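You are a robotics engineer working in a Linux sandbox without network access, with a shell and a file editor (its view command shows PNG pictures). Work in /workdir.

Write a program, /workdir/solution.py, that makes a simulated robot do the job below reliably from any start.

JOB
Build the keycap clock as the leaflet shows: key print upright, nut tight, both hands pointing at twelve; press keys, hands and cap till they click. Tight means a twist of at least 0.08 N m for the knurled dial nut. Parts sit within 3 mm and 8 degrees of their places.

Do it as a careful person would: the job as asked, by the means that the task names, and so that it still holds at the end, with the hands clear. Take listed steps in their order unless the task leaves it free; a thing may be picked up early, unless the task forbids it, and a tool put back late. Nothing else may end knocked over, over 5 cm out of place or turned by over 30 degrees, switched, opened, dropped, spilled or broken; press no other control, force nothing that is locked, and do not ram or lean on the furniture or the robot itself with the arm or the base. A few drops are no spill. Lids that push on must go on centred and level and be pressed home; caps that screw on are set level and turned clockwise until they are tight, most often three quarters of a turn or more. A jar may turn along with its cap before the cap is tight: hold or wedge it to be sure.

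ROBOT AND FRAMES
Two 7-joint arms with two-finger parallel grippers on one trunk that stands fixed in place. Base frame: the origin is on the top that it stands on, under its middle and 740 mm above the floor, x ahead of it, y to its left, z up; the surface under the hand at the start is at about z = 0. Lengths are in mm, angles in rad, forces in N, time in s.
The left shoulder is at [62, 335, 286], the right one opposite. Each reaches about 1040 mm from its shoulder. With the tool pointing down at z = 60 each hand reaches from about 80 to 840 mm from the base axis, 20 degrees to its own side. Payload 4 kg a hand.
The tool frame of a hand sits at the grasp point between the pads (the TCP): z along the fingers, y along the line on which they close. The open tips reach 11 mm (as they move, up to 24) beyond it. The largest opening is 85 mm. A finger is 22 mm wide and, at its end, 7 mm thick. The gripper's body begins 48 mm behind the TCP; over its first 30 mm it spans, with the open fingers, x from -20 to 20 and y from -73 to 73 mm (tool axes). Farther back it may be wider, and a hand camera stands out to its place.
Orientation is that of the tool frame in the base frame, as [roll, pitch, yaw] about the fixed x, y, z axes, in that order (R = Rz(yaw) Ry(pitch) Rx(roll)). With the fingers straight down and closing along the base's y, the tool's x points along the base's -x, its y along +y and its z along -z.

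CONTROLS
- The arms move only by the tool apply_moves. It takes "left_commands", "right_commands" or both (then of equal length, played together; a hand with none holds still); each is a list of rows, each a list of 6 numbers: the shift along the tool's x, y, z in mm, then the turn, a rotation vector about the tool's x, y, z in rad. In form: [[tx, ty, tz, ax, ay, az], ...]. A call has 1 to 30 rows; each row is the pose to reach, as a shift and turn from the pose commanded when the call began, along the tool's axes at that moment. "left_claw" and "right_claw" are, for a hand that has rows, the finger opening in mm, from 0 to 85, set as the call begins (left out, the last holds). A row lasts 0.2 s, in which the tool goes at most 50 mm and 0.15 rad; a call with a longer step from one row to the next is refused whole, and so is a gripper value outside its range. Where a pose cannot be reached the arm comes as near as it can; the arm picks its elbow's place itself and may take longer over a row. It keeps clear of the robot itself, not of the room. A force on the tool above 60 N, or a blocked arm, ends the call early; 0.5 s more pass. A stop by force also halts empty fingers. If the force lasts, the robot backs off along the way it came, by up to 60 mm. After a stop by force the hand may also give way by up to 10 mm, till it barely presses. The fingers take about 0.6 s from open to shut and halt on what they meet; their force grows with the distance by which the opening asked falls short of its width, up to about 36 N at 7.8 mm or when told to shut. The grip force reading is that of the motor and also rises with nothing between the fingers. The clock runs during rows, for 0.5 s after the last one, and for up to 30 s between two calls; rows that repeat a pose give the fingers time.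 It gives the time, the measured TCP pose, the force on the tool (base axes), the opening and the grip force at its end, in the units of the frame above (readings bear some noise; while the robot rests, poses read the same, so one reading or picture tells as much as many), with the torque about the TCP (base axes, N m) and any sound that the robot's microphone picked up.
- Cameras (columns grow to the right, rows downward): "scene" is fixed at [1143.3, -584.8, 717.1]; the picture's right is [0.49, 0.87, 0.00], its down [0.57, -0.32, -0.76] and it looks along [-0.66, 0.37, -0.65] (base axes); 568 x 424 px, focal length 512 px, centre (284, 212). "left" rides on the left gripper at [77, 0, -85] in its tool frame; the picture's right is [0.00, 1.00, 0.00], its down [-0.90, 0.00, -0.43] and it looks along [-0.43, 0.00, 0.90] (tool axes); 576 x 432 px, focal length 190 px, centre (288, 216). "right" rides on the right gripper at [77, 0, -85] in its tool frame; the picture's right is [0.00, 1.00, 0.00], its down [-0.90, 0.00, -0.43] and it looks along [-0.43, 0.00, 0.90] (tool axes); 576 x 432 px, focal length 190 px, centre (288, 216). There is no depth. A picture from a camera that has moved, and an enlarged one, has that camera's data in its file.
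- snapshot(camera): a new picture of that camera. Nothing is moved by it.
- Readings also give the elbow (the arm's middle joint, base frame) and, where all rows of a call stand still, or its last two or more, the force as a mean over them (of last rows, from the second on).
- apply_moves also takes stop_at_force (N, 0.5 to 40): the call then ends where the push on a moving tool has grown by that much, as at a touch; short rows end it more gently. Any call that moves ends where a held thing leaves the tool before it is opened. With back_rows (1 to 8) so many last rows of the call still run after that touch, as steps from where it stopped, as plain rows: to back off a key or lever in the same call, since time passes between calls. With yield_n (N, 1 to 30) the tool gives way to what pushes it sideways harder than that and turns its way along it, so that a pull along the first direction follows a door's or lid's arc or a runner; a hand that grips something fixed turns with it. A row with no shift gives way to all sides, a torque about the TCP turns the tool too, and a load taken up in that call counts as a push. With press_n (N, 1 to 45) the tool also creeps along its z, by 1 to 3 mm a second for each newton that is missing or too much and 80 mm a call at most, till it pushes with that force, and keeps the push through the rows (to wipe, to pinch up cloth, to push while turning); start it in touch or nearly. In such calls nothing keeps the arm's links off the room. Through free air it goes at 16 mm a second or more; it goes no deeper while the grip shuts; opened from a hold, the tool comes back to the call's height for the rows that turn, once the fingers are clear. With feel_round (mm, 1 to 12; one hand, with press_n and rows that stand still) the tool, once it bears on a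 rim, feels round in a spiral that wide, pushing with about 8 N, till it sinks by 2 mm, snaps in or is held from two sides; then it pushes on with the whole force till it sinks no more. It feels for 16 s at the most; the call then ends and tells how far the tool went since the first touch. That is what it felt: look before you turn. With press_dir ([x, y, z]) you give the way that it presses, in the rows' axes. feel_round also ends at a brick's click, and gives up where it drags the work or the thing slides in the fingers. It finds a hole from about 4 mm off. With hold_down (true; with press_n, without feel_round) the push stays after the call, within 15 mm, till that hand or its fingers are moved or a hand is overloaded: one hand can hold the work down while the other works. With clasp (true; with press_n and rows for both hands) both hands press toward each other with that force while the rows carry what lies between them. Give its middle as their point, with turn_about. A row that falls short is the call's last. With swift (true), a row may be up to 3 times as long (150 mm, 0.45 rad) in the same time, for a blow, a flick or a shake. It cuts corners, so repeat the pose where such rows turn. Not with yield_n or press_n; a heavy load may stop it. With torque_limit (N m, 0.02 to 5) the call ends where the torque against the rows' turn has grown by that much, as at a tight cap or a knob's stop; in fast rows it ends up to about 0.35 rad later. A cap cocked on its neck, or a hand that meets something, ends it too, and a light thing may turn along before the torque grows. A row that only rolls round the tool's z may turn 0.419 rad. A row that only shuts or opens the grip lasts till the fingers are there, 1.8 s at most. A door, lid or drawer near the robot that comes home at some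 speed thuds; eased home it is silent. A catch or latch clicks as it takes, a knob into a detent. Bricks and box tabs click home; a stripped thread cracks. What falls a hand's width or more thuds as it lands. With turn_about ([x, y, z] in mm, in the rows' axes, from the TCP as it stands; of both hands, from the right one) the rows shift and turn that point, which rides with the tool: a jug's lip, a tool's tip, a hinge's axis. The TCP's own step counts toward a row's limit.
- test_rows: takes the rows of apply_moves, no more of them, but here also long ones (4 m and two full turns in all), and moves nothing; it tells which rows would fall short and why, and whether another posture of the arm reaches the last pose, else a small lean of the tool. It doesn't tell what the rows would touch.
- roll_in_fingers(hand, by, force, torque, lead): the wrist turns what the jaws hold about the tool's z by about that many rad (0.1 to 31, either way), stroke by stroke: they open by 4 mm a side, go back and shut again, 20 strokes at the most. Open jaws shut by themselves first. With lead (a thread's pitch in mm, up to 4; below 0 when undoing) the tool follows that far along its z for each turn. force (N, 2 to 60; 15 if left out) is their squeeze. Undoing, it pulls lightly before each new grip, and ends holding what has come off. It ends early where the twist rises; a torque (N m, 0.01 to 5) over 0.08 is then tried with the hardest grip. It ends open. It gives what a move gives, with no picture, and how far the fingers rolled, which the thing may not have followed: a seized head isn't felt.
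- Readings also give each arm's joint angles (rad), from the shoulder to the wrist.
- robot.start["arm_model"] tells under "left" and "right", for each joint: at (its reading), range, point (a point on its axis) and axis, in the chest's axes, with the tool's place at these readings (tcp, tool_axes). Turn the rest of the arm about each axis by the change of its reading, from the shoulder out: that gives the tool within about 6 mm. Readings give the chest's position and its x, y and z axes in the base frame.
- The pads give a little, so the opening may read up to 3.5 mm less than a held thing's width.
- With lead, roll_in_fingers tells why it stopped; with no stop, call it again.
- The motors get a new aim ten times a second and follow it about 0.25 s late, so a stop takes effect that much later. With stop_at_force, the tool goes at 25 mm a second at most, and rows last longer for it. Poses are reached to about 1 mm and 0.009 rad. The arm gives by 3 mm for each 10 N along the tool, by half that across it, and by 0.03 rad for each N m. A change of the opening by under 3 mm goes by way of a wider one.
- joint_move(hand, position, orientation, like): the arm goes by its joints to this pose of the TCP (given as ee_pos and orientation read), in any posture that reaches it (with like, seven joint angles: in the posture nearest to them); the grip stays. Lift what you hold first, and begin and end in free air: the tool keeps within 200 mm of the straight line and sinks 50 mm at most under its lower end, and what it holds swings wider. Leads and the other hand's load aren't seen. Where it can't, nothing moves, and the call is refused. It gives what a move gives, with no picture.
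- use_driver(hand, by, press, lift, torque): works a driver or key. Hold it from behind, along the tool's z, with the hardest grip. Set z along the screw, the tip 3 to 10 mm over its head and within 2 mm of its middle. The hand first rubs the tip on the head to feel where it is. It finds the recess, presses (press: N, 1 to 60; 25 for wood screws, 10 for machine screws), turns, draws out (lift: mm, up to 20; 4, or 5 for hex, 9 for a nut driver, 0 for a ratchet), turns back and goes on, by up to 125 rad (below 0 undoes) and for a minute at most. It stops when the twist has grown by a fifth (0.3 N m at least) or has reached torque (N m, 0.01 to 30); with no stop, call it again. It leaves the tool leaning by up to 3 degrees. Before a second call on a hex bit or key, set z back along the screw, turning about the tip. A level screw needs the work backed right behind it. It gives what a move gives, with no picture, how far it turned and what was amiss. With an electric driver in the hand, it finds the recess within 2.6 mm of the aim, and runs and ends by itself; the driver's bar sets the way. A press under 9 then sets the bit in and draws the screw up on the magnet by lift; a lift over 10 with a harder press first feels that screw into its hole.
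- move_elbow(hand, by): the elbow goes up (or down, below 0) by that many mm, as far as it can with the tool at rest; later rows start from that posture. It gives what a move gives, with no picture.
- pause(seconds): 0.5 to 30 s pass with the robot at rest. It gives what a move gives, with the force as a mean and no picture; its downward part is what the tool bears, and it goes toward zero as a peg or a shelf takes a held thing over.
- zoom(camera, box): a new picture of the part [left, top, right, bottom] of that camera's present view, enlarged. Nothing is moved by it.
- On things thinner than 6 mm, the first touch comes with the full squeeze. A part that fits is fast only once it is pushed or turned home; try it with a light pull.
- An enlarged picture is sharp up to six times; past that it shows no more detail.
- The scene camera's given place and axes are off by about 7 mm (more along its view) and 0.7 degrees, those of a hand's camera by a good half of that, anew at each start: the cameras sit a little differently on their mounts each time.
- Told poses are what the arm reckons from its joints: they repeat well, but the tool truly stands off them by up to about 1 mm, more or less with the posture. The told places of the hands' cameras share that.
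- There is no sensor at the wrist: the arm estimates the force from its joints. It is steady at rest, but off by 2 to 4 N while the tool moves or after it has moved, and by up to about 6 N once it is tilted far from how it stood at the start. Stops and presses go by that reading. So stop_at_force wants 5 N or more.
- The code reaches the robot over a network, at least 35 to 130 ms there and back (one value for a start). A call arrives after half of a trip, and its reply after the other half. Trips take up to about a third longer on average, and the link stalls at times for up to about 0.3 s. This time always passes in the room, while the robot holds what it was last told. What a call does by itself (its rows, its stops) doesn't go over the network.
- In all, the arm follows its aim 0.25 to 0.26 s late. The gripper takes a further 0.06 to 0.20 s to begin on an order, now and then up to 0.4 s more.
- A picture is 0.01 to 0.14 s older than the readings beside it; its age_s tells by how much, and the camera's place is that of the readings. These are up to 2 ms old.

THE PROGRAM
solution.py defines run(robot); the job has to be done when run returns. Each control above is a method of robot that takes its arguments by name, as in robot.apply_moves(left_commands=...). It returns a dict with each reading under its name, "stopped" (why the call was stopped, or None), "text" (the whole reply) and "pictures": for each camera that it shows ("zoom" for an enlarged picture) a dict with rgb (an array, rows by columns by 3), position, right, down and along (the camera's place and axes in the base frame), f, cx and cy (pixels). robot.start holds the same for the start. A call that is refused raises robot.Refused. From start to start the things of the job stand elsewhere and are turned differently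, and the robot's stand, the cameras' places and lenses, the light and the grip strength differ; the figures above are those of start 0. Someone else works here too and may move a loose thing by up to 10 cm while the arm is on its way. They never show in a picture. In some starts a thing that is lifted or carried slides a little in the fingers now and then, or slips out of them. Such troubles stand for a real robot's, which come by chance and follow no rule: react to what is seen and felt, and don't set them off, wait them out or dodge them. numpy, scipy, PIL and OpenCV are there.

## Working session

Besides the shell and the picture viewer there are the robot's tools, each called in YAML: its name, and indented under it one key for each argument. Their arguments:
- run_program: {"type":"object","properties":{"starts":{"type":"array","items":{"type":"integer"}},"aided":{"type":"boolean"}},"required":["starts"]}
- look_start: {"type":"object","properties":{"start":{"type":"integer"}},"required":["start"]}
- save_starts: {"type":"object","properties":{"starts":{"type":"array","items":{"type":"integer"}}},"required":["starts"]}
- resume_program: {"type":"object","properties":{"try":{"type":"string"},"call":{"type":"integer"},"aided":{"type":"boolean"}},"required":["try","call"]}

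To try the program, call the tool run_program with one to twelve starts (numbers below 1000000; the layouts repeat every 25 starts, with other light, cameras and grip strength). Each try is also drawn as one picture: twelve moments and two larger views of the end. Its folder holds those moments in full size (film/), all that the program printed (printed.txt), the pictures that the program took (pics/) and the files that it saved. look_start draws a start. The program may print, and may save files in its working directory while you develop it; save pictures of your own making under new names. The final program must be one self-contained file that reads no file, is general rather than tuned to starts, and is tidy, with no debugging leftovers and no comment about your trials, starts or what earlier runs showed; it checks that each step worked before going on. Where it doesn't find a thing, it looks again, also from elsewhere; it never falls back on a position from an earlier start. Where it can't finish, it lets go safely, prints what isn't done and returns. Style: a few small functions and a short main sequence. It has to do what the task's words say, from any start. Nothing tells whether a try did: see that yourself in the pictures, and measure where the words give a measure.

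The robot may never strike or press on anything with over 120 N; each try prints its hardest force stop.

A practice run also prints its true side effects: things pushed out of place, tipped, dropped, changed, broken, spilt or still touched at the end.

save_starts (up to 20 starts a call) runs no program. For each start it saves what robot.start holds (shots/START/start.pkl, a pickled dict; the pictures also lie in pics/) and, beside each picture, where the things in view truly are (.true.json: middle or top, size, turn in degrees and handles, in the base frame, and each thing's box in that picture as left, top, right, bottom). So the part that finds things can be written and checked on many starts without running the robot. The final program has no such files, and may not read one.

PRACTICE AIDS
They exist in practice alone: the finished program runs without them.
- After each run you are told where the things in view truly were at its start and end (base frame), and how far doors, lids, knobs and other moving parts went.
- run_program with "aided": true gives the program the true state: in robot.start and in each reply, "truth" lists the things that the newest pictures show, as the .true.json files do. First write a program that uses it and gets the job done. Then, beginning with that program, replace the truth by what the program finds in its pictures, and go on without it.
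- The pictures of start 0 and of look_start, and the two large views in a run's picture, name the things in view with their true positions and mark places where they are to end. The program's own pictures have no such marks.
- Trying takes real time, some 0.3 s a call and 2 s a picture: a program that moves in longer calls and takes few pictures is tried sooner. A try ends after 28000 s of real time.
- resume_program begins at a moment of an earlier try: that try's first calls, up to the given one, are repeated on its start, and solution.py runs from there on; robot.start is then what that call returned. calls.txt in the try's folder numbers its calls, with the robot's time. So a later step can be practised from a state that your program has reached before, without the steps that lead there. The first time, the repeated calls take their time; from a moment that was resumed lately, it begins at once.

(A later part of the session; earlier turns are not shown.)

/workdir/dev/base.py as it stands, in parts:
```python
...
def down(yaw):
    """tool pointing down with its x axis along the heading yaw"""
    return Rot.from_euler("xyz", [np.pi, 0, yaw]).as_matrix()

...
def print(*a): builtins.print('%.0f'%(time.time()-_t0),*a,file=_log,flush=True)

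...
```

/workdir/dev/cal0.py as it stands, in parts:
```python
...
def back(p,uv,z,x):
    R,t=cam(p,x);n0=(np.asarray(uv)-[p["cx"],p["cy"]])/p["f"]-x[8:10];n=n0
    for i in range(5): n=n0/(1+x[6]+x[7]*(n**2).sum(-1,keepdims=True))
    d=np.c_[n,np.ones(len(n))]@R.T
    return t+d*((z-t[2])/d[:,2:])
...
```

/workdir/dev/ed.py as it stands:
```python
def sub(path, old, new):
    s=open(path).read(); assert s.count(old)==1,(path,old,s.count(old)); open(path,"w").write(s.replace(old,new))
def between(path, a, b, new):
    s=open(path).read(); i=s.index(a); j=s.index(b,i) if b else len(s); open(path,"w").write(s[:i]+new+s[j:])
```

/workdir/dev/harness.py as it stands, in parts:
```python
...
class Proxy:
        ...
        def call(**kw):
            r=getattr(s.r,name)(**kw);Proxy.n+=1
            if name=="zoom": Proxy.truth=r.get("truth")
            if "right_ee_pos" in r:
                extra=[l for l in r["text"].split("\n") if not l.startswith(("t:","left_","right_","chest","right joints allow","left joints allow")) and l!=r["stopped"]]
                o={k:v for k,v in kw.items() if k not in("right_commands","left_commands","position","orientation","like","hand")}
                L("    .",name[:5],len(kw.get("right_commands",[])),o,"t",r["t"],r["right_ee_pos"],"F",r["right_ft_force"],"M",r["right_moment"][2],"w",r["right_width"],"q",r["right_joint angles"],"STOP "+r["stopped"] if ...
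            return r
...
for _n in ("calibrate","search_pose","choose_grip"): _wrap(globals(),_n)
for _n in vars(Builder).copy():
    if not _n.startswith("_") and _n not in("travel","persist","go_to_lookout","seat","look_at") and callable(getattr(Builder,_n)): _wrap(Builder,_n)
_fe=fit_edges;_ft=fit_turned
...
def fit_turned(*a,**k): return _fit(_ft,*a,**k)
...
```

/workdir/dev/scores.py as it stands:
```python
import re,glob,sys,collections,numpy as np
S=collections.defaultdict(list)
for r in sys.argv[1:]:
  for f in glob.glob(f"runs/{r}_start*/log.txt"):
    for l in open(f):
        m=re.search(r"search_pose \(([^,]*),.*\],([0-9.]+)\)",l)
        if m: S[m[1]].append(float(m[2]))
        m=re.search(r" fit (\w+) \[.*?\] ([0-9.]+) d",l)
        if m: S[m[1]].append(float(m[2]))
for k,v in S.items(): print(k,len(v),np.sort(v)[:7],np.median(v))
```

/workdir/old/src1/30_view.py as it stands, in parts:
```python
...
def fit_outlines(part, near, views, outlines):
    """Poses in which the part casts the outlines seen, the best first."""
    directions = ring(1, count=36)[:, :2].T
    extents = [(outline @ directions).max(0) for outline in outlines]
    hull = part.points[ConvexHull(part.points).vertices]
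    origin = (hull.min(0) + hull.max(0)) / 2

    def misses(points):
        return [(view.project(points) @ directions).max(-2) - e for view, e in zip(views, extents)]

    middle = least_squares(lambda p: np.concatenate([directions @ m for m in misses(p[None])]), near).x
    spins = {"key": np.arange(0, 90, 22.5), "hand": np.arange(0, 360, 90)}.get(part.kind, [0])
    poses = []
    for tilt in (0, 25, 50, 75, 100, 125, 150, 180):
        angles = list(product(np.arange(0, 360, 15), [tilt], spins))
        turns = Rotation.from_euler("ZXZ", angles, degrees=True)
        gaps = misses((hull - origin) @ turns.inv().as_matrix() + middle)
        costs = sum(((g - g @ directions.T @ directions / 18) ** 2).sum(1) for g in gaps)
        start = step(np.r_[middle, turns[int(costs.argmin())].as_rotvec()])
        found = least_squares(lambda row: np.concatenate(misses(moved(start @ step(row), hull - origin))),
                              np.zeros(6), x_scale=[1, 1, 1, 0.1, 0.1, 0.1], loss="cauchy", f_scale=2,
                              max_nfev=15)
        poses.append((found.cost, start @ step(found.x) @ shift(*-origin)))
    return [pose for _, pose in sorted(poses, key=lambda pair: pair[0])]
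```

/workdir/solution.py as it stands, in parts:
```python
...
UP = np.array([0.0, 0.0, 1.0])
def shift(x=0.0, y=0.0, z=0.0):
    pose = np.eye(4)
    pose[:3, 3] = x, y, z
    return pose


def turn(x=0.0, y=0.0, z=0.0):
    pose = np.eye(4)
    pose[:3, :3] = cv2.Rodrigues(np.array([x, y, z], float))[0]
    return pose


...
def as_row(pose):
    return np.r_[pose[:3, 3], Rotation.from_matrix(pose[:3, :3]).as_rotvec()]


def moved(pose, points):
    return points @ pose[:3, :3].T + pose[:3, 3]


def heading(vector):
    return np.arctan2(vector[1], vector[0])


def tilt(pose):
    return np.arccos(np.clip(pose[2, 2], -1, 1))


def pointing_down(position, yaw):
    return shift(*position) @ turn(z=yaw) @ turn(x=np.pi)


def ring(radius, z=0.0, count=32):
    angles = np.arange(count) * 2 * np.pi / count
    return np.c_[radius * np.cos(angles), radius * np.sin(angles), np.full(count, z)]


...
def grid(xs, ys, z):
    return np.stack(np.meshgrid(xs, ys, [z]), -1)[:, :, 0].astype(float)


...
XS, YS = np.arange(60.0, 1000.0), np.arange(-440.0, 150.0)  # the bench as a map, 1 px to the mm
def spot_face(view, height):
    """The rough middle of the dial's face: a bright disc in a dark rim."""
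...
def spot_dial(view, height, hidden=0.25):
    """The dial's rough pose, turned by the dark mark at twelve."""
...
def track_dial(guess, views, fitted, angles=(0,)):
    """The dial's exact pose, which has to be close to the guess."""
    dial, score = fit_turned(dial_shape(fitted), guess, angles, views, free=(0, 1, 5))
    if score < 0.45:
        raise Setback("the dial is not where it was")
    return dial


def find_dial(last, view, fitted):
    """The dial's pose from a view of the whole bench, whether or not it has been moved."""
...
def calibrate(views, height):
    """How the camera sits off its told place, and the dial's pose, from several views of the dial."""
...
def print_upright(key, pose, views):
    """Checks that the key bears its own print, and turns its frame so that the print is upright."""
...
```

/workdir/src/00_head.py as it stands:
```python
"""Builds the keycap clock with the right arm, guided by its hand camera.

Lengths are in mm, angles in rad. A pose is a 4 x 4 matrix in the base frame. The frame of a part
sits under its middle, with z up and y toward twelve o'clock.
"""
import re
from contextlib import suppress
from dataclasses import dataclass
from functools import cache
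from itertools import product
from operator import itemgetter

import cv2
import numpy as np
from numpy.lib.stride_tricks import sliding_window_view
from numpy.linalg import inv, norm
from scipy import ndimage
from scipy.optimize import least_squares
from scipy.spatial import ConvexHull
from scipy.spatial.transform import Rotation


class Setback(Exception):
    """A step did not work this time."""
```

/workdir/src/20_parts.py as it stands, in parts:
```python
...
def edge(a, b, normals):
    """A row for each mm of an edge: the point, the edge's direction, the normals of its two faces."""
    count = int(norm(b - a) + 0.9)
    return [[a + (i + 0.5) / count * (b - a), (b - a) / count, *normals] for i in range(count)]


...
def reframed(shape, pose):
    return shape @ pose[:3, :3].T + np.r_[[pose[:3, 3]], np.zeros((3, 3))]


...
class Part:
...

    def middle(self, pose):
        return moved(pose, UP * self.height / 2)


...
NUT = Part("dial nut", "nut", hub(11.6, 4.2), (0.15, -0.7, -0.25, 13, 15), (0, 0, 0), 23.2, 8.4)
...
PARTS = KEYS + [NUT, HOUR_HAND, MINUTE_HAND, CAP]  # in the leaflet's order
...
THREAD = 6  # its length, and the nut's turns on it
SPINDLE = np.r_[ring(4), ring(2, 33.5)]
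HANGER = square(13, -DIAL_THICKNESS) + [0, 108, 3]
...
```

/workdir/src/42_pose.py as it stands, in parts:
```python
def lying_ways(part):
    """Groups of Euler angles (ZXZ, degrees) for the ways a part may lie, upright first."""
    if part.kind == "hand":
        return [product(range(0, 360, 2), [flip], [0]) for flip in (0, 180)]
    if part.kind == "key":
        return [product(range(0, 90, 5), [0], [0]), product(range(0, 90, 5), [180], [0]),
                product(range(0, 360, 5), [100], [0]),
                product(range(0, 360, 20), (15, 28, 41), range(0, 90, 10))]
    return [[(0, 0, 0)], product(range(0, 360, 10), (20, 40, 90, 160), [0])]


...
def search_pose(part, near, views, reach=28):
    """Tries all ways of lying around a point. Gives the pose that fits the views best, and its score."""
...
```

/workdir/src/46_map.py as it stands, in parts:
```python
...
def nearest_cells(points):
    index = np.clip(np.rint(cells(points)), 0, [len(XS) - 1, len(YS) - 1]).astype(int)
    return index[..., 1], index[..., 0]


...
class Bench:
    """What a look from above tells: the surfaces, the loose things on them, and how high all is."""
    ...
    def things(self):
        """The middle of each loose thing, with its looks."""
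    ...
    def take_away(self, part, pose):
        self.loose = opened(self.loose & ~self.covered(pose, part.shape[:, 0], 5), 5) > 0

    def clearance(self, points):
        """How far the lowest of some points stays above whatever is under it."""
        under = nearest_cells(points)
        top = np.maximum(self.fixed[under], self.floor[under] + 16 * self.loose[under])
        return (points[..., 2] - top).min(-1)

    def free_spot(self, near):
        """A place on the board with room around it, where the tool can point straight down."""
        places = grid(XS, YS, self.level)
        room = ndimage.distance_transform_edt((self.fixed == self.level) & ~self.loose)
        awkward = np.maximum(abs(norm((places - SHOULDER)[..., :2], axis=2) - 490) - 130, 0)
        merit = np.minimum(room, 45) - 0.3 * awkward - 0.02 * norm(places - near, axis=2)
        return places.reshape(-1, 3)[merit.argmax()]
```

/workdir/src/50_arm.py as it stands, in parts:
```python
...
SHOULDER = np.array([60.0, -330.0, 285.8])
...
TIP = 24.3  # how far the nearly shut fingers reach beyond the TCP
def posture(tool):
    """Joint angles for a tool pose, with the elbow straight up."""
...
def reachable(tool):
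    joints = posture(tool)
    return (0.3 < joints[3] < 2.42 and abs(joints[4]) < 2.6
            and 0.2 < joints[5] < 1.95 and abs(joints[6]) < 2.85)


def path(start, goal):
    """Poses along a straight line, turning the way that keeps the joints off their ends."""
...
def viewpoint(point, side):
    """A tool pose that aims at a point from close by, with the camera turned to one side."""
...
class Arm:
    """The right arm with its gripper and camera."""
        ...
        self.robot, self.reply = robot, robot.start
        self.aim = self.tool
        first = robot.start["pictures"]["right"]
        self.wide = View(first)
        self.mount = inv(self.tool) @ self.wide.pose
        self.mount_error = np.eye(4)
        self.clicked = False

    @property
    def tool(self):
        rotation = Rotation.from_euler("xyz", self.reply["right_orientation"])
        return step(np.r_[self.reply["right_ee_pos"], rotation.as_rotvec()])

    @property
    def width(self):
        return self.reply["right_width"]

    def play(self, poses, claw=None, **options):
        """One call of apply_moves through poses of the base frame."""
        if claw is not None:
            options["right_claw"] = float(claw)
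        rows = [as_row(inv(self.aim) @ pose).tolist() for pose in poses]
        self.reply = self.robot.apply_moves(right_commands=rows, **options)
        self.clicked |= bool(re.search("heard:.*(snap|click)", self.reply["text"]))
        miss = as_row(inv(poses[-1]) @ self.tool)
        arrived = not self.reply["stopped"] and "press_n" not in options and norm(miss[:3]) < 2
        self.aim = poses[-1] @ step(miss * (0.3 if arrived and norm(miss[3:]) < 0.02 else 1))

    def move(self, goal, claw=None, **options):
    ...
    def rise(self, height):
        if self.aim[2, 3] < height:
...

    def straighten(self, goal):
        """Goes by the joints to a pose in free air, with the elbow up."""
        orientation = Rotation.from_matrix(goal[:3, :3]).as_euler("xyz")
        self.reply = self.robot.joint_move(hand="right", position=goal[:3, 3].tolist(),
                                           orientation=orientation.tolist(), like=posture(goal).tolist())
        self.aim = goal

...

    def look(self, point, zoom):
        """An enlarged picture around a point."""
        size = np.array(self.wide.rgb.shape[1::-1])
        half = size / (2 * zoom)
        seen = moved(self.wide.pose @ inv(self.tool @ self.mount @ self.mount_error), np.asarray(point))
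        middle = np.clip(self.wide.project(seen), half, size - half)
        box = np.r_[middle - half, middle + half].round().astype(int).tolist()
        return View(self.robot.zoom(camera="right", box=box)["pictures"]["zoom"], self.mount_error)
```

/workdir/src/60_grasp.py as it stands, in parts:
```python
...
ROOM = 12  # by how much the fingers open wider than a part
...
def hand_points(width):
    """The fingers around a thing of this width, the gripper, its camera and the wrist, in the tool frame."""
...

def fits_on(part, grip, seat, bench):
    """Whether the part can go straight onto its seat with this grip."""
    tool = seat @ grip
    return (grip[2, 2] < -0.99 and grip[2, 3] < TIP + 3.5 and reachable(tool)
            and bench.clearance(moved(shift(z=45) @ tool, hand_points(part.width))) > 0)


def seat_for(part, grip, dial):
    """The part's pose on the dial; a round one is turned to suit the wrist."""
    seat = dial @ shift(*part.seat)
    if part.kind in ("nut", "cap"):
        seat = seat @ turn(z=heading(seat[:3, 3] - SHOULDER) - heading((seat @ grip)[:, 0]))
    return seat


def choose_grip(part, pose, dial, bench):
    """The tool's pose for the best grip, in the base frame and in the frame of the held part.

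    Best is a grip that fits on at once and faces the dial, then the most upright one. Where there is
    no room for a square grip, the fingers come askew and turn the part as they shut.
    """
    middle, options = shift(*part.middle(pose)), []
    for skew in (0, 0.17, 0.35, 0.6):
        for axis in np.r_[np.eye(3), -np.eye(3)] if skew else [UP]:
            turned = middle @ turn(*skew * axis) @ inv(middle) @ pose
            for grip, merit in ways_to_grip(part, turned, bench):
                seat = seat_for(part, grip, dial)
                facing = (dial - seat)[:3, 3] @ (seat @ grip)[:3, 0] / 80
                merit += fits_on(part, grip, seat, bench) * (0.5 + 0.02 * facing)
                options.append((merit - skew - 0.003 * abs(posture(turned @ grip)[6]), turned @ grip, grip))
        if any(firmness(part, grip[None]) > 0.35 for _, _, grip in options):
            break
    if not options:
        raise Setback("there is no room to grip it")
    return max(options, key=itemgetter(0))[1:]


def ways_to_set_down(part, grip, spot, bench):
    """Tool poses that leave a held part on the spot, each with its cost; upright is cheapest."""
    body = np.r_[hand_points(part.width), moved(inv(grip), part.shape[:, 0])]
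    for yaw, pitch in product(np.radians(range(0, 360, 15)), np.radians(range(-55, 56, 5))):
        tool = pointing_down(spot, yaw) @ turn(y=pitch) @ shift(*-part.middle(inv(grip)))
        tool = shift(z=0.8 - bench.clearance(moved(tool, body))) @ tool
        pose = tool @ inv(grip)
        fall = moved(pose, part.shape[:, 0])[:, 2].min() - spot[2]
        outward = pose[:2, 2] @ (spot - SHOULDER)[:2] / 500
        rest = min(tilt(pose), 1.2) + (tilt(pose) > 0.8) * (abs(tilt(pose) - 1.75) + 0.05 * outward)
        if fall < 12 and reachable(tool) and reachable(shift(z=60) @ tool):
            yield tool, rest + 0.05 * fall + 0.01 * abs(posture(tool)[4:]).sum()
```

```bash
cd /workdir && cat > src/70_build.py <<'EOF'

# ---------------------------------------------------------------- fetching parts

LOOKOUTS = [(520, -175, 380), (450, -215, 360), (590, -215, 360)]
TRIES = 12


class Handler:
    """Keeps track of the bench, and finds, takes and lays down parts."""

    def __init__(self, robot):
        self.arm = Arm(robot)
        self.dial = self.bench = None
        self.fitted = []  # the parts that are on the dial
        self.held = self.grip = None  # the part in the fingers, and the tool's pose in its frame
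        self.tried = []  # where the present part was looked for in vain
        self.attempt = 0

    def carries(self):
        return self.held is not None and self.arm.width > 6 and not self.arm.clicked

    def persist(self, action, *arguments):
        """Tries a step till it works. After a setback the fingers keep only a part that they carry."""
        for self.attempt in range(TRIES):
            try:
                if self.attempt and not self.carries():
                    self.release()
                return action(*arguments)
            except Setback:
                if self.attempt == TRIES - 1:
                    raise

    def seat(self, part):
        return self.dial @ shift(*part.seat)

    def lookout(self):
        return pointing_down(LOOKOUTS[self.attempt % len(LOOKOUTS)], -np.pi / 2)

    def travel(self, goal, claw=None):
        """Goes to a tool pose, no higher than it takes to clear what is on the bench."""
        start, body = self.arm.aim, hand_points(round(self.arm.width))
        if self.held:
            body = np.r_[body, moved(inv(self.grip), self.held.points)]
        level = max(pose[2, 3] + 12 - self.bench.clearance(moved(pose, body)) for pose in path(start, goal))
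        over = [shift(z=level - pose[2, 3]) @ pose for pose in (start, goal) if pose[2, 3] < level]
        for pose in over + [goal]:
            self.arm.move(pose, claw)

    def calibrate_camera(self):
        """Looks at the dial from several sides to learn how the camera sits on its mount."""
        self.arm.straighten(self.lookout())
        middle, views = spot_dial(self.arm.look([520, -180, 35], 1.8), 35)[:3, 3], []
        for yaw, pitch in zip((-1.6, -1.6, 0, 1.6, 1.6), (-0.4, 0.45, 0, 0.45, -0.4)):
            aimed = pointing_down(middle, heading(middle - SHOULDER) + yaw) @ turn(y=pitch)
            self.arm.move(aimed @ shift(-10, 0, -105))
            views.append(self.arm.look(middle, 1.7))
            middle = spot_face(views[-1], 35)
        self.arm.mount_error, self.dial = calibrate(views, 35)

    def survey(self):
        """Looks over the whole bench from above."""
        self.arm.rise(140)
        self.arm.move(self.lookout(), None if self.held else 85)
        self.arm.straighten(self.lookout())
        views = [self.arm.look([x, -200, 15], 2) for x in (520, 230, 810)]
        self.dial = find_dial(self.dial, views[0], self.fitted)
        self.bench = Bench(views, self.dial, self.fitted)

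    def likeliest_place(self, part):
        """Where something looks most like the part; it may also lie loose on its own seat."""
        options = [(place, np.log1p(((looks - part.looks) / [0.08, 0.08, 0.2, 1.7, 6]) ** 2).sum())
                   for place, looks in self.bench.things()]
        options.append((part.middle(self.seat(part)), 6))
        return min(options, key=lambda o: o[1] + 3 * sum(norm(o[0] - old) < 10 for old in self.tried))[0]

    def inspect(self, part, near):
        """Looks closely at a place from two sides. Gives the pose of the part that lies there."""
        views, sides = [], np.array([-1.5, 1.5]) + (0, 0.9, -0.9)[len(self.tried) % 3]
        self.tried.append(near)
        for side in sorted(sides, key=lambda side: abs(side - posture(self.arm.aim)[6])):
            self.travel(viewpoint(near, side), part.width + ROOM)
            views.append(self.arm.look(near, 4.5))
        pose, score = search_pose(part, near, views)
        taken = [other.middle(self.seat(other)) for other in self.fitted]
        if score < 0.58 or any(norm(part.middle(pose) - place) < 6 for place in taken):
            raise Setback("it was not found")
        pose = settled(part, pose, self.bench.floor[nearest_cells(pose[:3, 3])])
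        if part.kind == "key" and tilt(pose) < 0.8:
            pose = print_upright(part, pose, views)
        self.tried.pop()
        return pose

    def pick(self, part, pose, tool, grip):
        """Grips a part, after a last look whether it is still there."""
        self.travel(tool @ shift(z=-28), part.width + ROOM)
        view, level = self.arm.look(part.middle(pose), 4), shift(*pose[:3, 3])
        seen, score = fit_turned(reframed(part.shape, inv(level) @ pose), level, [0], [view], free=(0, 1))
        if score < 0.35 or norm(seen - level) > 3:
            raise Setback("it is no longer where it was seen")
        self.arm.move(seen @ inv(level) @ tool, stop_at_force=12)
        self.arm.shut_on(part.width)
        self.held, self.grip = part, grip

    def release(self):
        """Opens the fingers a little and draws them back."""
        self.arm.set_claw(min(self.arm.width + ROOM, 85))
        self.held = None
        self.arm.move(self.arm.aim @ shift(z=-35))

    def set_down(self):
        """Lays the held part on a free spot, as upright as the grip allows. Gives its new place."""
        spot = self.bench.free_spot(self.arm.aim[:3, 3])
        ways = list(ways_to_set_down(self.held, self.grip, spot, self.bench))
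        if not ways:
            raise Setback("there is no room to set it down")
        tool = min(ways, key=itemgetter(1))[0]
        self.travel(shift(z=15) @ tool)
        self.arm.play([tool], stop_at_force=8)
        self.release()
        return spot + 6 * UP

    def fetch(self, part):
        """Takes the part squarely from above, first laying it down anew as often as that takes."""
        self.survey()
        if self.held:
            self.set_down()
            self.survey()
        near = self.likeliest_place(part)
        for _ in range(6):
            pose = self.inspect(part, near)
            self.bench.take_away(part, pose)
            tool, grip = choose_grip(part, pose, self.dial, self.bench)
            self.pick(part, pose, tool, grip)
            squarely = tilt(pose) < 0.01 and np.allclose(pose @ grip, tool)
            if squarely and fits_on(part, grip, self.dial, self.bench):
                return
            near = self.set_down()
        raise Setback("it would not stand upright")

    def leave(self):
        """Lays down whatever is carried and takes the hand clear."""
        with suppress(Setback):
            if self.carries():
                self.set_down()
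        with suppress(Setback):
            self.release()
            self.arm.rise(200)


# ---------------------------------------------------------------- building

TIGHT = 0.08  # N m


class Builder(Handler):
    """Puts parts on the dial and makes them fast."""

    def home(self):
        """The tool's pose with the held part on its seat."""
        return seat_for(self.held, self.grip, self.dial) @ self.grip

    def look_at(self, part, pose):
        """Looks closely at the dial and at a part on or over it. Gives the part's pose and a score."""
        views = [self.arm.look(self.dial[:3, 3], 1.2), self.arm.look(moved(pose, part.points.mean(0)), 3.3)]
        self.dial = track_dial(self.dial, views, self.fitted)
        angles = np.arange(-0.8, 0.81, 0.05) if part.kind == "hand" else [0]
        return fit_turned(part.shape, pose, angles, views[1:], free=(0, 1, 5))

    def confirm(self, part):
        """Looks whether the part sits in its place."""
        pose, score = self.look_at(part, self.seat(part))
        miss = as_row(inv(self.seat(part)) @ pose)
        if score < 0.4 or norm(miss[:2]) > 2.5 or (part.kind in ("key", "hand") and abs(miss[5]) > 0.12):
            raise Setback("it does not sit in its place")

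    def line_up(self, part, height):
        """Brings the held part right over its seat, minding how a hand has turned in the fingers."""
        for _ in range(4):
            expected = self.arm.tool @ inv(self.grip)
            pose, score = self.look_at(part, expected)
            turned = heading((inv(expected) @ pose)[:, 0]) if part.kind == "hand" else 0
            if not self.carries() or (part.kind == "hand" and score < 0.55):
                raise Setback("it has slipped")
            self.grip = turn(z=-turned) @ self.grip
            if abs(turned) > 0.3:
                raise Setback("it has turned too far in the fingers")
            goal = shift(z=height) @ self.home()
            self.arm.play([goal @ turn(z=-turned * share) for share in (0.67, 0.33, 0, 0)], stop_at_force=6)
            if abs(turned) < 0.03:
                return
        raise Setback("it could not be lined up")

    def lower(self, part):
        """Lowers the held part in stages till it bears on something. Gives the gap left to its seat."""
        over = 20 if part.kind == "key" else SPINDLE_TOP + 12 - part.seat[2]
        heights = [over] + {"nut": [THREAD + 2], "hand": [7, 3]}.get(part.kind, [3])
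        self.travel(shift(z=over) @ self.home())
        for height, next_height in pairwise(heights):
            self.line_up(part, height)
            self.arm.play([shift(z=next_height) @ self.home()], stop_at_force=6)
        self.arm.press(5, 6.5)
        gap = self.arm.tool[2, 3] - self.home()[2, 3]
        if part.seat[2] + gap > SPINDLE_TOP - 2:
            raise Setback("it missed the spindle")
        return gap

    def press_from_above(self, part):
        """Presses a part that lies on its seat home with the fingertips."""
        top = pointing_down(moved(self.seat(part), (part.height + TIP) * UP), heading(self.arm.aim[:, 0]))
        self.arm.move(shift(z=18) @ top, 9 if part.kind == "hand" else 2)
        self.arm.play([shift(z=3) @ top], stop_at_force=6)
        self.arm.press(5, 8, 11, 14, 18)
        self.arm.play([shift(z=25) @ top] * 2)
        self.arm.set_claw(part.width + ROOM)
        if not self.arm.clicked:
            raise Setback("it did not click")

    def press_on(self, part):
        """Fetches a part and presses it home, no harder than it takes to click."""
        if not self.arm.clicked:
            self.fetch(part)
            if self.lower(part) < 2.5:
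                self.arm.press(9, 11, 14)
            self.release()
        if not self.arm.clicked:
            self.confirm(part)
            self.press_from_above(part)

    def set_on_thread(self, nut):
        self.fetch(nut)
        gap = self.lower(nut)
        self.release()
        pose, score = self.look_at(nut, self.dial @ shift(z=THREAD))
        if gap > THREAD + 5 or score < 0.4 or norm((pose - self.dial)[:2, 3]) > 1.5:
            raise Setback("it did not reach its thread")

    def turn_nut(self, strokes, press):
        """One stroke, long while the nut is far from the end. Tells whether the dial turned along."""
        turns = sum(angle for angle, _ in strokes) / (2 * np.pi)
        if self.arm.width > NUT.width + 1 or posture(self.arm.tool)[6] < -2.4:
            place = moved(self.dial, (TIP + 2 + max(THREAD - turns, 0)) * UP)
            self.arm.set_claw(NUT.width + ROOM)
            self.arm.move(pointing_down(place, heading(place - SHOULDER) + 2.75), stop_at_force=12)
            self.arm.shut_on(NUT.width)
        angle = min(max(2 * np.pi * (THREAD - 0.5 - turns), 0.25), posture(self.arm.tool)[6] + 2.75)
        self.arm.roll(angle, press_n=press)
        strokes.append((angle, self.arm.reply["right_moment"][2]))
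        before, view = self.dial, self.arm.look(self.dial[:3, 3], 1.2)
        self.dial = track_dial(before, [view], self.fitted, np.arange(0, -0.3, -0.07))
        return heading((inv(before) @ self.dial)[:, 0]) < -0.05

    def tighten_nut(self, strokes):
        """Turns the nut till the whole dial turns along, or till the fingers slip on it with a hard twist."""
        self.approach_again(NUT)
        dragged = 0
        while len(strokes) < 90:
            dragged = dragged + 1 if self.turn_nut(strokes, 3 + 3 * dragged) else 0
            angles, twists = np.transpose(strokes)
            past_end = np.cumsum(angles) > 2 * np.pi * THREAD
            slips = past_end.sum() > 15 and twists[-12:].mean() - twists[~past_end].mean() > 1.5 * TIGHT
            if dragged + past_end[-1] > 1 or slips:
                return self.release()
        raise Setback("it did not get tight")

    def approach_again(self, part):
        """After a setback: finds the dial anew and comes to a fitted part from another side."""
        if self.attempt:
            self.survey()
            self.travel(viewpoint(part.middle(self.seat(part)), self.attempt % 5 - 2), part.width + ROOM)

    def check(self, part):
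        self.approach_again(part)
        self.confirm(part)

    def fit(self, part):
        self.persist(self.set_on_thread if part is NUT else self.press_on, part)
        self.fitted.append(part)
        self.tried.clear()
        if part is NUT:
            self.persist(self.tighten_nut, [])
        self.arm.clicked = False
        self.persist(self.check, part)


def park_left_arm(robot):
    """Lifts the left hand and takes it to its own side, out of the way."""
    axes = Rotation.from_euler("xyz", robot.start["left_orientation"]).inv()
    aside = max(250 - robot.start["left_ee_pos"][1], 0)
    way = np.r_[np.linspace([0, 0, 25], [0, 0, 100], 4), np.linspace([0, 0, 100], [0, aside, 100], 10)]
    robot.apply_moves(left_commands=np.c_[axes.apply(way), 0 * way].tolist())


def run(robot):
    builder, to_do = Builder(robot), list(PARTS)
    try:
        park_left_arm(robot)
        builder.persist(builder.calibrate_camera)
        while to_do:
            builder.fit(to_do[0])
            to_do.pop(0)
    except (Setback, robot.Refused) as trouble:
        print(f"Not done: {', '.join(part.name for part in to_do)} ({trouble}).")
    builder.leave()
EOF
PYTHONPATH=dev python - <<'EOF'
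from ed import *
import re
sub("src/00_head.py","import re\n","")
sub("src/00_head.py","import product","import pairwise, product")
sub("src/20_parts.py","    def middle(self, pose):",'''    @property
    def points(self):
        return self.shape[:, 0]

    def middle(self, pose):''')
sub("src/20_parts.py","SPINDLE = np.r_[ring(4), ring(2, 33.5)]","SPINDLE_TOP = 33.5\nSPINDLE = np.r_[ring(4), ring(2, SPINDLE_TOP)]")
for f in ("20_parts","46_map","60_grasp"):
    s=open(f"src/{f}.py").read();open(f"src/{f}.py","w").write(s.replace("part.shape[:, 0]","part.points"))
sub("src/42_pose.py","        return [product(range(0, 360, 2), [flip], [0]) for flip in (0, 180)]",
'''        return [product(range(0, 360, 2), [0], [0]), product(range(0, 360, 3), [90], (-96, 96)),
                product(range(0, 360, 3), range(-48, 49, 8), [0]),
                product(range(0, 360, 3), range(132, 229, 8), [0])]''')
open("src/42_pose.py","a").write('''

def settled(part, pose, floor):
    """A measured pose made level, and put on the floor under it, as far as it nearly is."""
    if part is NUT and pose[2, 2] < 0:
        pose = pose @ pointing_down(UP * part.height, 0)
    if tilt(pose) > 0.1 or np.ptp(part.points[:, :2] @ pose[2, :2]) > 3:
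        return pose
    foot = floor if abs(pose[2, 3] - floor) < 3 else pose[2, 3]
    return shift(*part.middle(pose)[:2], foot) @ turn(z=heading(pose[:, 0]))
''')
between("src/46_map.py","    def free_spot",None,'''    def room(self):
        """For each cell of the board, how far it is from the next thing or edge."""
        return ndimage.distance_transform_edt((self.fixed == self.level) & ~self.loose)

    def free_spot(self, near):
        """A place on the board with room around it, where the tool can point straight down."""
        places = grid(XS, YS, self.level)
        awkward = np.maximum(abs(norm((places - SHOULDER)[..., :2], axis=2) - 490) - 130, 0)
        merit = np.minimum(self.room(), 45) - 0.3 * awkward - 0.02 * norm(places - near, axis=2)
        return places.reshape(-1, 3)[merit.argmax()]
''')
A="src/50_arm.py"
sub(A,'''    def play(self, poses''','''    def call(self, control, **arguments):
        try:
            self.reply = control(**arguments)
        except self.robot.Refused as refusal:
            raise Setback(refusal) from refusal
        self.clicked |= "snap" in self.reply["text"].partition("heard:")[2]

    def play(self, poses''')
sub(A,'''        self.reply = self.robot.apply_moves(right_commands=rows, **options)
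        self.clicked |= bool(re.search("heard:.*(snap|click)", self.reply["text"]))
''','''        self.call(self.robot.apply_moves, right_commands=rows, **options)
''')
between(A,"        self.reply = self.robot.joint_move","    def look(",'''        self.call(self.robot.joint_move, hand="right", position=goal[:3, 3].tolist(),
                  orientation=orientation.tolist(), like=posture(goal).tolist())
        self.aim = self.tool if self.reply["stopped"] else goal

    def roll(self, angle, **options):
        """Turns the tool about its own axis, clockwise as seen from above."""
        rows = [[0, 0, 0, 0, 0, a] for a in np.linspace(0, angle, int(angle / 0.4) + 2)[1:].tolist()]
        self.call(self.robot.apply_moves, right_commands=rows + rows[-1:], **options)
        self.aim = self.tool

    def set_claw(self, claw):
        self.play([self.aim], claw)

    def shut_on(self, width):
        self.set_claw(0)
        if not -5 < self.width - width < 1.5:
            raise Setback("the fingers did not close on it as expected")

    def press(self, *forces):
        """Presses with one force after the other, till there is a click."""
        for force in forces:
            if not self.clicked:
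                self.play([self.aim] * 6, press_n=force)

''')
G="src/60_grasp.py"
between(G,"def fits_on","def seat_for","")
sub(G,"def choose_grip",'''def fits_on(part, grip, dial, bench):
    """Whether the part can go straight onto its seat with this grip."""
    tool = seat_for(part, grip, dial) @ grip
    return (grip[2, 2] < -0.99 and grip[2, 3] < TIP + 3.5 and reachable(tool)
            and bench.clearance(moved(shift(z=45) @ tool, hand_points(part.width))) > 0)


def choose_grip''')
sub(G,"fits_on(part, grip, seat, bench) *","fits_on(part, grip, dial, bench) *")
between(G,"def ways_to_set_down",None,'''def ways_to_set_down(part, grip, spot, bench):
    """Tool poses that leave a held part on the spot, each with its cost: upright, or else on its side."""
    body, room = np.r_[hand_points(part.width), moved(inv(grip), part.points)], bench.room()
    for yaw, pitch in product(np.radians(range(0, 360, 15)), np.radians(range(-55, 56, 5))):
        tool = pointing_down(spot, yaw) @ turn(y=pitch) @ shift(*-part.middle(inv(grip)))
        tool = shift(z=0.8 - bench.clearance(moved(tool, body))) @ tool
        pose = tool @ inv(grip)
        points, cost = moved(pose, part.points), tilt(pose)
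        if cost > 0.8 and part.kind != "hand":
            cost = 1.2 + abs(cost - 1.75) + pose[:2, 2] @ (spot - SHOULDER)[:2] / 10000
        fall, crowding = points[:, 2].min() - spot[2], max(20 - room[nearest_cells(points)].min(), 0)
        if fall < 12 and reachable(tool) and reachable(shift(z=60) @ tool):
            yield tool, cost + 0.05 * fall + 0.02 * crowding + 0.01 * abs(posture(tool)[4:]).sum()
''')
sub("dev/harness.py",'''for _n in vars(Builder).copy():
    if not _n.startswith("_") and _n not in("travel","persist","go_to_lookout","seat","look_at") and''','''for _n in dir(Builder):
    if not _n.startswith("_") and _n not in("travel","persist","lookout","seat","look_at","carries","home") and''')
EOF
cat src/*.py dev/harness.py > solution.py; python -c "import solution"; sed -n '/def choose_grip/,/def ways_to_set/p' src/60_grasp.py | head -5
```

```text
def choose_grip(part, pose, dial, bench):
    """The tool's pose for the best grip, in the base frame and in the frame of the held part.

    Best is a grip that fits on at once and faces the dial, then the most upright one. Where there is
    no room for a square grip, the fingers come askew and turn the part as they shut.
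```

run_program:
  starts: [1,4,5,7,9,10]
  aided: true

```text
start 1: the program ran to its end; ended at 930 s after 645 calls; force stops 0; side effects: none; picture: runs/019_start1/film.png
truly, at the start (base frame, mm): round clock dial middle [496.0, -179.0, 38.0], turned -1.0 degrees; function keycap middle [682.0, -216.0, 16.0], turned 59.0 degrees; function keycap middle [315.0, -270.0, 16.0], turned 122.0 degrees; function keycap middle [842.0, -278.0, 16.0], turned -69.0 degrees; function keycap middle [250.0, -168.0, 16.0], turned 132.0 degrees; function keycap middle [369.0, -315.0, 16.0], turned -75.0 degrees; function keycap middle [732.0, -136.0, 16.0], turned 145.0 degrees; function keycap middle [322.0, -169.0, 16.0], turned -100.0 degrees; function keycap middle [770.0, -119.0, 16.0], turned -58.0 degrees; function keycap middle [691.0, -313.0, 16.0], turned 153.0 degrees; function keycap middle [360.0, -190.0, 16.0], turned -9.0 degrees; function keycap middle [723.0, -243.0, 16.0], turned -179.0 degrees; function keycap middle [278.0, -267.0, 16.0], turned -143.0 degrees; knurled dial nut middle [350.0, -100.0, 14.0], turned 0.0 degrees; hour hand middle [187.0, -106.0, 13.0], turned 121.0 degrees; minute hand middle [708.0, -66.0, 13.0], turned 160.0 degrees
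truly, at the end (base frame, mm): round clock dial middle [500.0, -184.0, 38.0], turned -12.0 degrees; function keycap middle [551.0, -134.0, 40.0], turned -11.0 degrees; function keycap middle [573.0, -168.0, 40.0], turned -12.0 degrees; function keycap middle [576.0, -210.0, 40.0], turned -11.0 degrees; function keycap middle [557.0, -247.0, 40.0], turned -11.0 degrees; function keycap middle [523.0, -270.0, 40.0], turned -11.0 degrees; function keycap middle [482.0, -272.0, 40.0], turned -11.0 degrees; function keycap middle [445.0, -254.0, 40.0], turned -11.0 degrees; function keycap middle [422.0, -219.0, 40.0], turned -12.0 degrees; function keycap middle [419.0, -178.0, 40.0], turned -11.0 degrees; function keycap middle [438.0, -141.0, 40.0], turned -11.0 degrees; function keycap middle [472.0, -118.0, 40.0], turned -11.0 degrees; function keycap middle [514.0, -115.0, 40.0], turned -11.0 degrees; knurled dial nut middle [498.0, -194.0, 38.0], turned -38.0 degrees; hour hand middle [501.0, -176.0, 48.0], turned -12.0 degrees; minute hand middle [503.0, -165.0, 57.0], turned -12.0 degrees

start 4: the program ran to its end; ended at 953 s after 654 calls; force stops 0; side effects: none; picture: runs/019_start4/film.png
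truly, at the start (base frame, mm): round clock dial middle [530.0, -139.0, 38.0], turned -1.0 degrees; function keycap middle [659.0, -220.0, 16.0], turned -133.0 degrees; function keycap middle [285.0, -234.0, 16.0], turned -36.0 degrees; function keycap middle [890.0, -250.0, 16.0], turned 59.0 degrees; function keycap middle [251.0, -151.0, 16.0], turned -75.0 degrees; function keycap middle [404.0, -236.0, 16.0], turned -88.0 degrees; function keycap middle [731.0, -153.0, 16.0], turned -29.0 degrees; function keycap middle [325.0, -125.0, 16.0], turned -14.0 degrees; function keycap middle [768.0, -145.0, 16.0], turned -40.0 degrees; function keycap middle [701.0, -327.0, 16.0], turned 14.0 degrees; function keycap middle [370.0, -214.0, 16.0], turned 159.0 degrees; function keycap middle [747.0, -314.0, 16.0], turned -178.0 degrees; function keycap middle [254.0, -273.0, 16.0], turned -72.0 degrees; knurled dial nut middle [387.0, -61.0, 14.0], turned -114.0 degrees; hour hand middle [264.0, -45.0, 13.0], turned -109.0 degrees; minute hand middle [696.0, -58.0, 13.0], turned -94.0 degrees
truly, at the end (base frame, mm): round clock dial middle [531.0, -136.0, 38.0], turned -7.0 degrees; function keycap middle [578.0, -81.0, 40.0], turned -7.0 degrees; function keycap middle [604.0, -114.0, 40.0], turned -7.0 degrees; function keycap middle [609.0, -155.0, 40.0], turned -7.0 degrees; function keycap middle [594.0, -193.0, 40.0], turned -8.0 degrees; function keycap middle [562.0, -219.0, 40.0], turned -6.0 degrees; function keycap middle [521.0, -225.0, 40.0], turned -7.0 degrees; function keycap middle [482.0, -209.0, 40.0], turned -7.0 degrees; function keycap middle [456.0, -177.0, 40.0], turned -7.0 degrees; function keycap middle [451.0, -136.0, 40.0], turned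 -7.0 degrees; function keycap middle [466.0, -97.0, 40.0], turned -7.0 degrees; function keycap middle [498.0, -72.0, 40.0], turned -7.0 degrees; function keycap middle [539.0, -66.0, 40.0], turned -7.0 degrees; knurled dial nut middle [530.0, -145.0, 38.0], turned -144.0 degrees; hour hand middle [532.0, -127.0, 48.0], turned -7.0 degrees; minute hand middle [533.0, -116.0, 57.0], turned -7.0 degrees

start 5: the program ran to its end; ended at 992 s after 677 calls; force stops 0; side effects: none; picture: runs/019_start5/film.png
truly, at the start (base frame, mm): round clock dial middle [520.0, -140.0, 38.0], turned 0.0 degrees; function keycap middle [658.0, -191.0, 16.0], turned -57.0 degrees; function keycap middle [282.0, -326.0, 16.0], turned -7.0 degrees; function keycap middle [836.0, -312.0, 16.0], turned -122.0 degrees; function keycap middle [237.0, -232.0, 16.0], turned 114.0 degrees; function keycap middle [309.0, -260.0, 16.0], turned -104.0 degrees; function keycap middle [727.0, -161.0, 16.0], turned -135.0 degrees; function keycap middle [274.0, -221.0, 16.0], turned 0.0 degrees; function keycap middle [836.0, -222.0, 16.0], turned -21.0 degrees; function keycap middle [680.0, -260.0, 16.0], turned -10.0 degrees; function keycap middle [331.0, -162.0, 16.0], turned 106.0 degrees; function keycap middle [751.0, -253.0, 16.0], turned -110.0 degrees; function keycap middle [200.0, -266.0, 16.0], turned 94.0 degrees; knurled dial nut middle [300.0, -97.0, 14.0], turned 156.0 degrees; hour hand middle [223.0, -71.0, 13.0], turned -96.0 degrees; minute hand middle [701.0, -37.0, 13.0], turned 31.0 degrees
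truly, at the end (base frame, mm): round clock dial middle [524.0, -143.0, 38.0], turned -5.0 degrees; function keycap middle [569.0, -87.0, 40.0], turned -4.0 degrees; function keycap middle [596.0, -118.0, 40.0], turned -4.0 degrees; function keycap middle [603.0, -159.0, 40.0], turned -4.0 degrees; function keycap middle [589.0, -198.0, 40.0], turned -5.0 degrees; function keycap middle [558.0, -225.0, 40.0], turned -4.0 degrees; function keycap middle [517.0, -232.0, 40.0], turned -5.0 degrees; function keycap middle [478.0, -218.0, 40.0], turned -5.0 degrees; function keycap middle [451.0, -187.0, 40.0], turned -5.0 degrees; function keycap middle [444.0, -146.0, 40.0], turned -5.0 degrees; function keycap middle [457.0, -107.0, 40.0], turned -5.0 degrees; function keycap middle [489.0, -80.0, 40.0], turned -4.0 degrees; function keycap middle [530.0, -73.0, 40.0], turned -5.0 degrees; knurled dial nut middle [523.0, -153.0, 38.0], turned 129.0 degrees; hour hand middle [525.0, -134.0, 48.0], turned -4.0 degrees; minute hand middle [526.0, -123.0, 57.0], turned -5.0 degrees

start 7: the program ran to its end; ended at 967 s after 677 calls; force stops 0; side effects: none; picture: runs/019_start7/film.png
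truly, at the start (base frame, mm): round clock dial middle [520.0, -140.0, 38.0], turned 0.0 degrees; function keycap middle [724.0, -224.0, 16.0], turned 140.0 degrees; function keycap middle [318.0, -280.0, 16.0], turned 20.0 degrees; function keycap middle [785.0, -351.0, 7.0], turned -19.0 degrees; function keycap middle [201.0, -169.0, 16.0], turned -150.0 degrees; function keycap middle [399.0, -324.0, 16.0], turned -65.0 degrees; function keycap middle [740.0, -169.0, 16.0], turned 76.0 degrees; function keycap middle [273.0, -157.0, 16.0], turned -120.0 degrees; function keycap middle [847.0, -169.0, 16.0], turned 93.0 degrees; function keycap middle [667.0, -300.0, 16.0], turned 70.0 degrees; function keycap middle [360.0, -190.0, 16.0], turned -9.0 degrees; function keycap middle [744.0, -290.0, 16.0], turned 131.0 degrees; function keycap middle [210.0, -299.0, 16.0], turned -63.0 degrees; knurled dial nut middle [367.0, -65.0, 14.0], turned -114.0 degrees; hour hand middle [272.0, -100.0, 13.0], turned 83.0 degrees; minute hand middle [700.0, -86.0, 13.0], turned 0.0 degrees
truly, at the end (base frame, mm): round clock dial middle [524.0, -134.0, 38.0], turned -8.0 degrees; function keycap middle [572.0, -81.0, 40.0], turned -8.0 degrees; function keycap middle [597.0, -114.0, 40.0], turned -8.0 degrees; function keycap middle [602.0, -155.0, 40.0], turned -8.0 degrees; function keycap middle [586.0, -193.0, 40.0], turned -8.0 degrees; function keycap middle [553.0, -218.0, 40.0], turned -8.0 degrees; function keycap middle [512.0, -223.0, 40.0], turned -8.0 degrees; function keycap middle [474.0, -206.0, 40.0], turned -8.0 degrees; function keycap middle [449.0, -173.0, 40.0], turned -8.0 degrees; function keycap middle [444.0, -132.0, 40.0], turned -8.0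 degrees; function keycap middle [460.0, -94.0, 40.0], turned -8.0 degrees; function keycap middle [493.0, -69.0, 40.0], turned -8.0 degrees; function keycap middle [534.0, -64.0, 40.0], turned -8.0 degrees; knurled dial nut middle [523.0, -144.0, 38.0], turned -144.0 degrees; hour hand middle [526.0, -125.0, 48.0], turned -8.0 degrees; minute hand middle [527.0, -115.0, 57.0], turned -8.0 degrees

start 9: the program ran to its end; ended at 1060 s after 718 calls; force stops 0; side effects: none; picture: runs/019_start9/film.png
truly, at the start (base frame, mm): round clock dial middle [519.0, -150.0, 38.0], turned 0.0 degrees; function keycap middle [744.0, -135.0, 16.0], turned -120.0 degrees; function keycap middle [297.0, -331.0, 16.0], turned 34.0 degrees; function keycap middle [829.0, -277.0, 16.0], turned 24.0 degrees; function keycap middle [224.0, -228.0, 16.0], turned -155.0 degrees; function keycap middle [317.0, -243.0, 16.0], turned -85.0 degrees; function keycap middle [762.0, -178.0, 16.0], turned -43.0 degrees; function keycap middle [275.0, -228.0, 16.0], turned -32.0 degrees; function keycap middle [785.0, -138.0, 16.0], turned -71.0 degrees; function keycap middle [701.0, -314.0, 16.0], turned 15.0 degrees; function keycap middle [355.0, -155.0, 16.0], turned 19.0 degrees; function keycap middle [768.0, -256.0, 16.0], turned -41.0 degrees; function keycap middle [219.0, -299.0, 16.0], turned -4.0 degrees; knurled dial nut middle [373.0, -75.0, 14.0], turned 61.0 degrees; hour hand middle [235.0, -81.0, 13.0], turned 39.0 degrees; minute hand middle [694.0, -130.0, 13.0], turned 176.0 degrees
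truly, at the end (base frame, mm): round clock dial middle [526.0, -145.0, 38.0], turned -5.0 degrees; function keycap middle [571.0, -89.0, 40.0], turned -6.0 degrees; function keycap middle [598.0, -121.0, 40.0], turned -6.0 degrees; function keycap middle [605.0, -162.0, 40.0], turned -6.0 degrees; function keycap middle [591.0, -201.0, 40.0], turned -5.0 degrees; function keycap middle [560.0, -227.0, 40.0], turned -6.0 degrees; function keycap middle [519.0, -235.0, 40.0], turned -5.0 degrees; function keycap middle [480.0, -221.0, 40.0], turned -5.0 degrees; function keycap middle [453.0, -189.0, 40.0], turned -6.0 degrees; function keycap middle [446.0, -148.0, 40.0], turned -5.0 degrees; function keycap middle [460.0, -109.0, 40.0], turned -5.0 degrees; function keycap middle [492.0, -83.0, 40.0], turned -5.0 degrees; function keycap middle [532.0, -75.0, 40.0], turned -5.0 degrees; knurled dial nut middle [526.0, -155.0, 38.0], turned 40.0 degrees; hour hand middle [527.0, -137.0, 48.0], turned -5.0 degrees; minute hand middle [528.0, -126.0, 57.0], turned -4.0 degrees

start 10: the program ran to its end; ended at 1036 s after 702 calls; force stops 0; side effects: none; picture: runs/019_start10/film.png
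truly, at the start (base frame, mm): round clock dial middle [531.0, -134.0, 38.0], turned -87.0 degrees; function keycap middle [702.0, -211.0, 16.0], turned 52.0 degrees; function keycap middle [310.0, -306.0, 16.0], turned -100.0 degrees; function keycap middle [840.0, -294.0, 16.0], turned -152.0 degrees; function keycap middle [191.0, -162.0, 16.0], turned 154.0 degrees; function keycap middle [351.0, -329.0, 16.0], turned 147.0 degrees; function keycap middle [760.0, -207.0, 16.0], turned -177.0 degrees; function keycap middle [319.0, -147.0, 16.0], turned -138.0 degrees; function keycap middle [844.0, -147.0, 16.0], turned -114.0 degrees; function keycap middle [659.0, -290.0, 16.0], turned 89.0 degrees; function keycap middle [377.0, -223.0, 16.0], turned 132.0 degrees; function keycap middle [751.0, -254.0, 16.0], turned 6.0 degrees; function keycap middle [222.0, -308.0, 16.0], turned -117.0 degrees; knurled dial nut middle [389.0, -117.0, 14.0], turned -64.0 degrees; hour hand middle [210.0, -103.0, 13.0], turned -76.0 degrees; minute hand middle [756.0, -89.0, 13.0], turned -74.0 degrees
truly, at the end (base frame, mm): round clock dial middle [537.0, -134.0, 38.0], turned -101.0 degrees; function keycap middle [588.0, -184.0, 40.0], turned -102.0 degrees; function keycap middle [554.0, -208.0, 40.0], turned -101.0 degrees; function keycap middle [512.0, -211.0, 40.0], turned -101.0 degrees; function keycap middle [475.0, -193.0, 40.0], turned -101.0 degrees; function keycap middle [452.0, -158.0, 40.0], turned -101.0 degrees; function keycap middle [449.0, -117.0, 40.0], turned -101.0 degrees; function keycap middle [467.0, -80.0, 40.0], turned -102.0 degrees; function keycap middle [501.0, -57.0, 40.0], turned -101.0 degrees; function keycap middle [542.0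, -53.0, 40.0], turned -102.0 degrees; function keycap middle [580.0, -71.0, 40.0], turned -101.0 degrees; function keycap middle [603.0, -106.0, 40.0], turned -101.0 degrees; function keycap middle [606.0, -147.0, 40.0], turned -101.0 degrees; knurled dial nut middle [527.0, -132.0, 38.0], turned -85.0 degrees; hour hand middle [545.0, -136.0, 48.0], turned -101.0 degrees; minute hand middle [556.0, -138.0, 57.0], turned -101.0 degrees
```

```bash
cd /workdir && cat > sm <<'EOF'
#!/bin/bash
# sm RUN : setbacks and sounds for each start
for d in runs/$1_start*; do echo "== ${d##*_} $(cat $d/printed.txt) strokes $(grep -c " turn_nut" $d/log.txt) top $(grep -c " press_from_above" $d/log.txt) lay $(grep -c "  set_down" $d/log.txt)" $(grep -o "TEXT.*" $d/log.txt | sort | uniq -c | sed "s/TEXT//; s/heard: //" | cut -c1-100); grep -E "SETB|Error" $d/log.txt | sed -E 's/^ *[0-9]+ //; s/\[[^]]*\]//g; s/SETBACK in/!/; s/stopped in row.*left the tool.*/LEFT/; s/\(\(.*\)\)//' | cut -c1-120; done
EOF
chmod +x sm; ./sm 019; python dev/scores.py 019 | grep -v "^key"
```

```text
== start1  strokes 21 top 0 lay 3 15 ['snap']
== start10  strokes 30 top 0 lay 5 15 ['snap']
#383 ! lower (-,key F11) LEFT
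== start4  strokes 22 top 0 lay 3 15 ['snap']
== start5  strokes 22 top 0 lay 6 15 ['snap']
== start7  strokes 22 top 1 lay 4 15 ['snap']
#270 ! pick (-,key F8,,,) it is no longer where it was seen
== start9  strokes 27 top 0 lay 6 15 ['snap']
#399 ! inspect (-,key F11,) it was not found
track_dial 455 [0.59 0.61 0.61 0.61 0.62 0.62 0.62] 0.76
pick 125 [0.06 0.63 0.67 0.68 0.69 0.71 0.71] 0.86
line_up 109 [0.46 0.53 0.53 0.54 0.55 0.55 0.56] 0.7
confirm 97 [0.66 0.69 0.7  0.72 0.72 0.73 0.73] 0.82
dial nut 6 [0.84 0.86 0.87 0.88 0.9  0.9 ] 0.875
set_on_thread 6 [0.8  0.82 0.83 0.84 0.87 0.88] 0.835
hour hand 6 [0.92 0.92 0.94 0.94 0.94 0.95] 0.94
minute hand 6 [0.7  0.86 0.87 0.93 0.94 0.95] 0.9
cap 11 [0.92 0.92 0.92 0.92 0.92 0.93 0.93] 0.93
```

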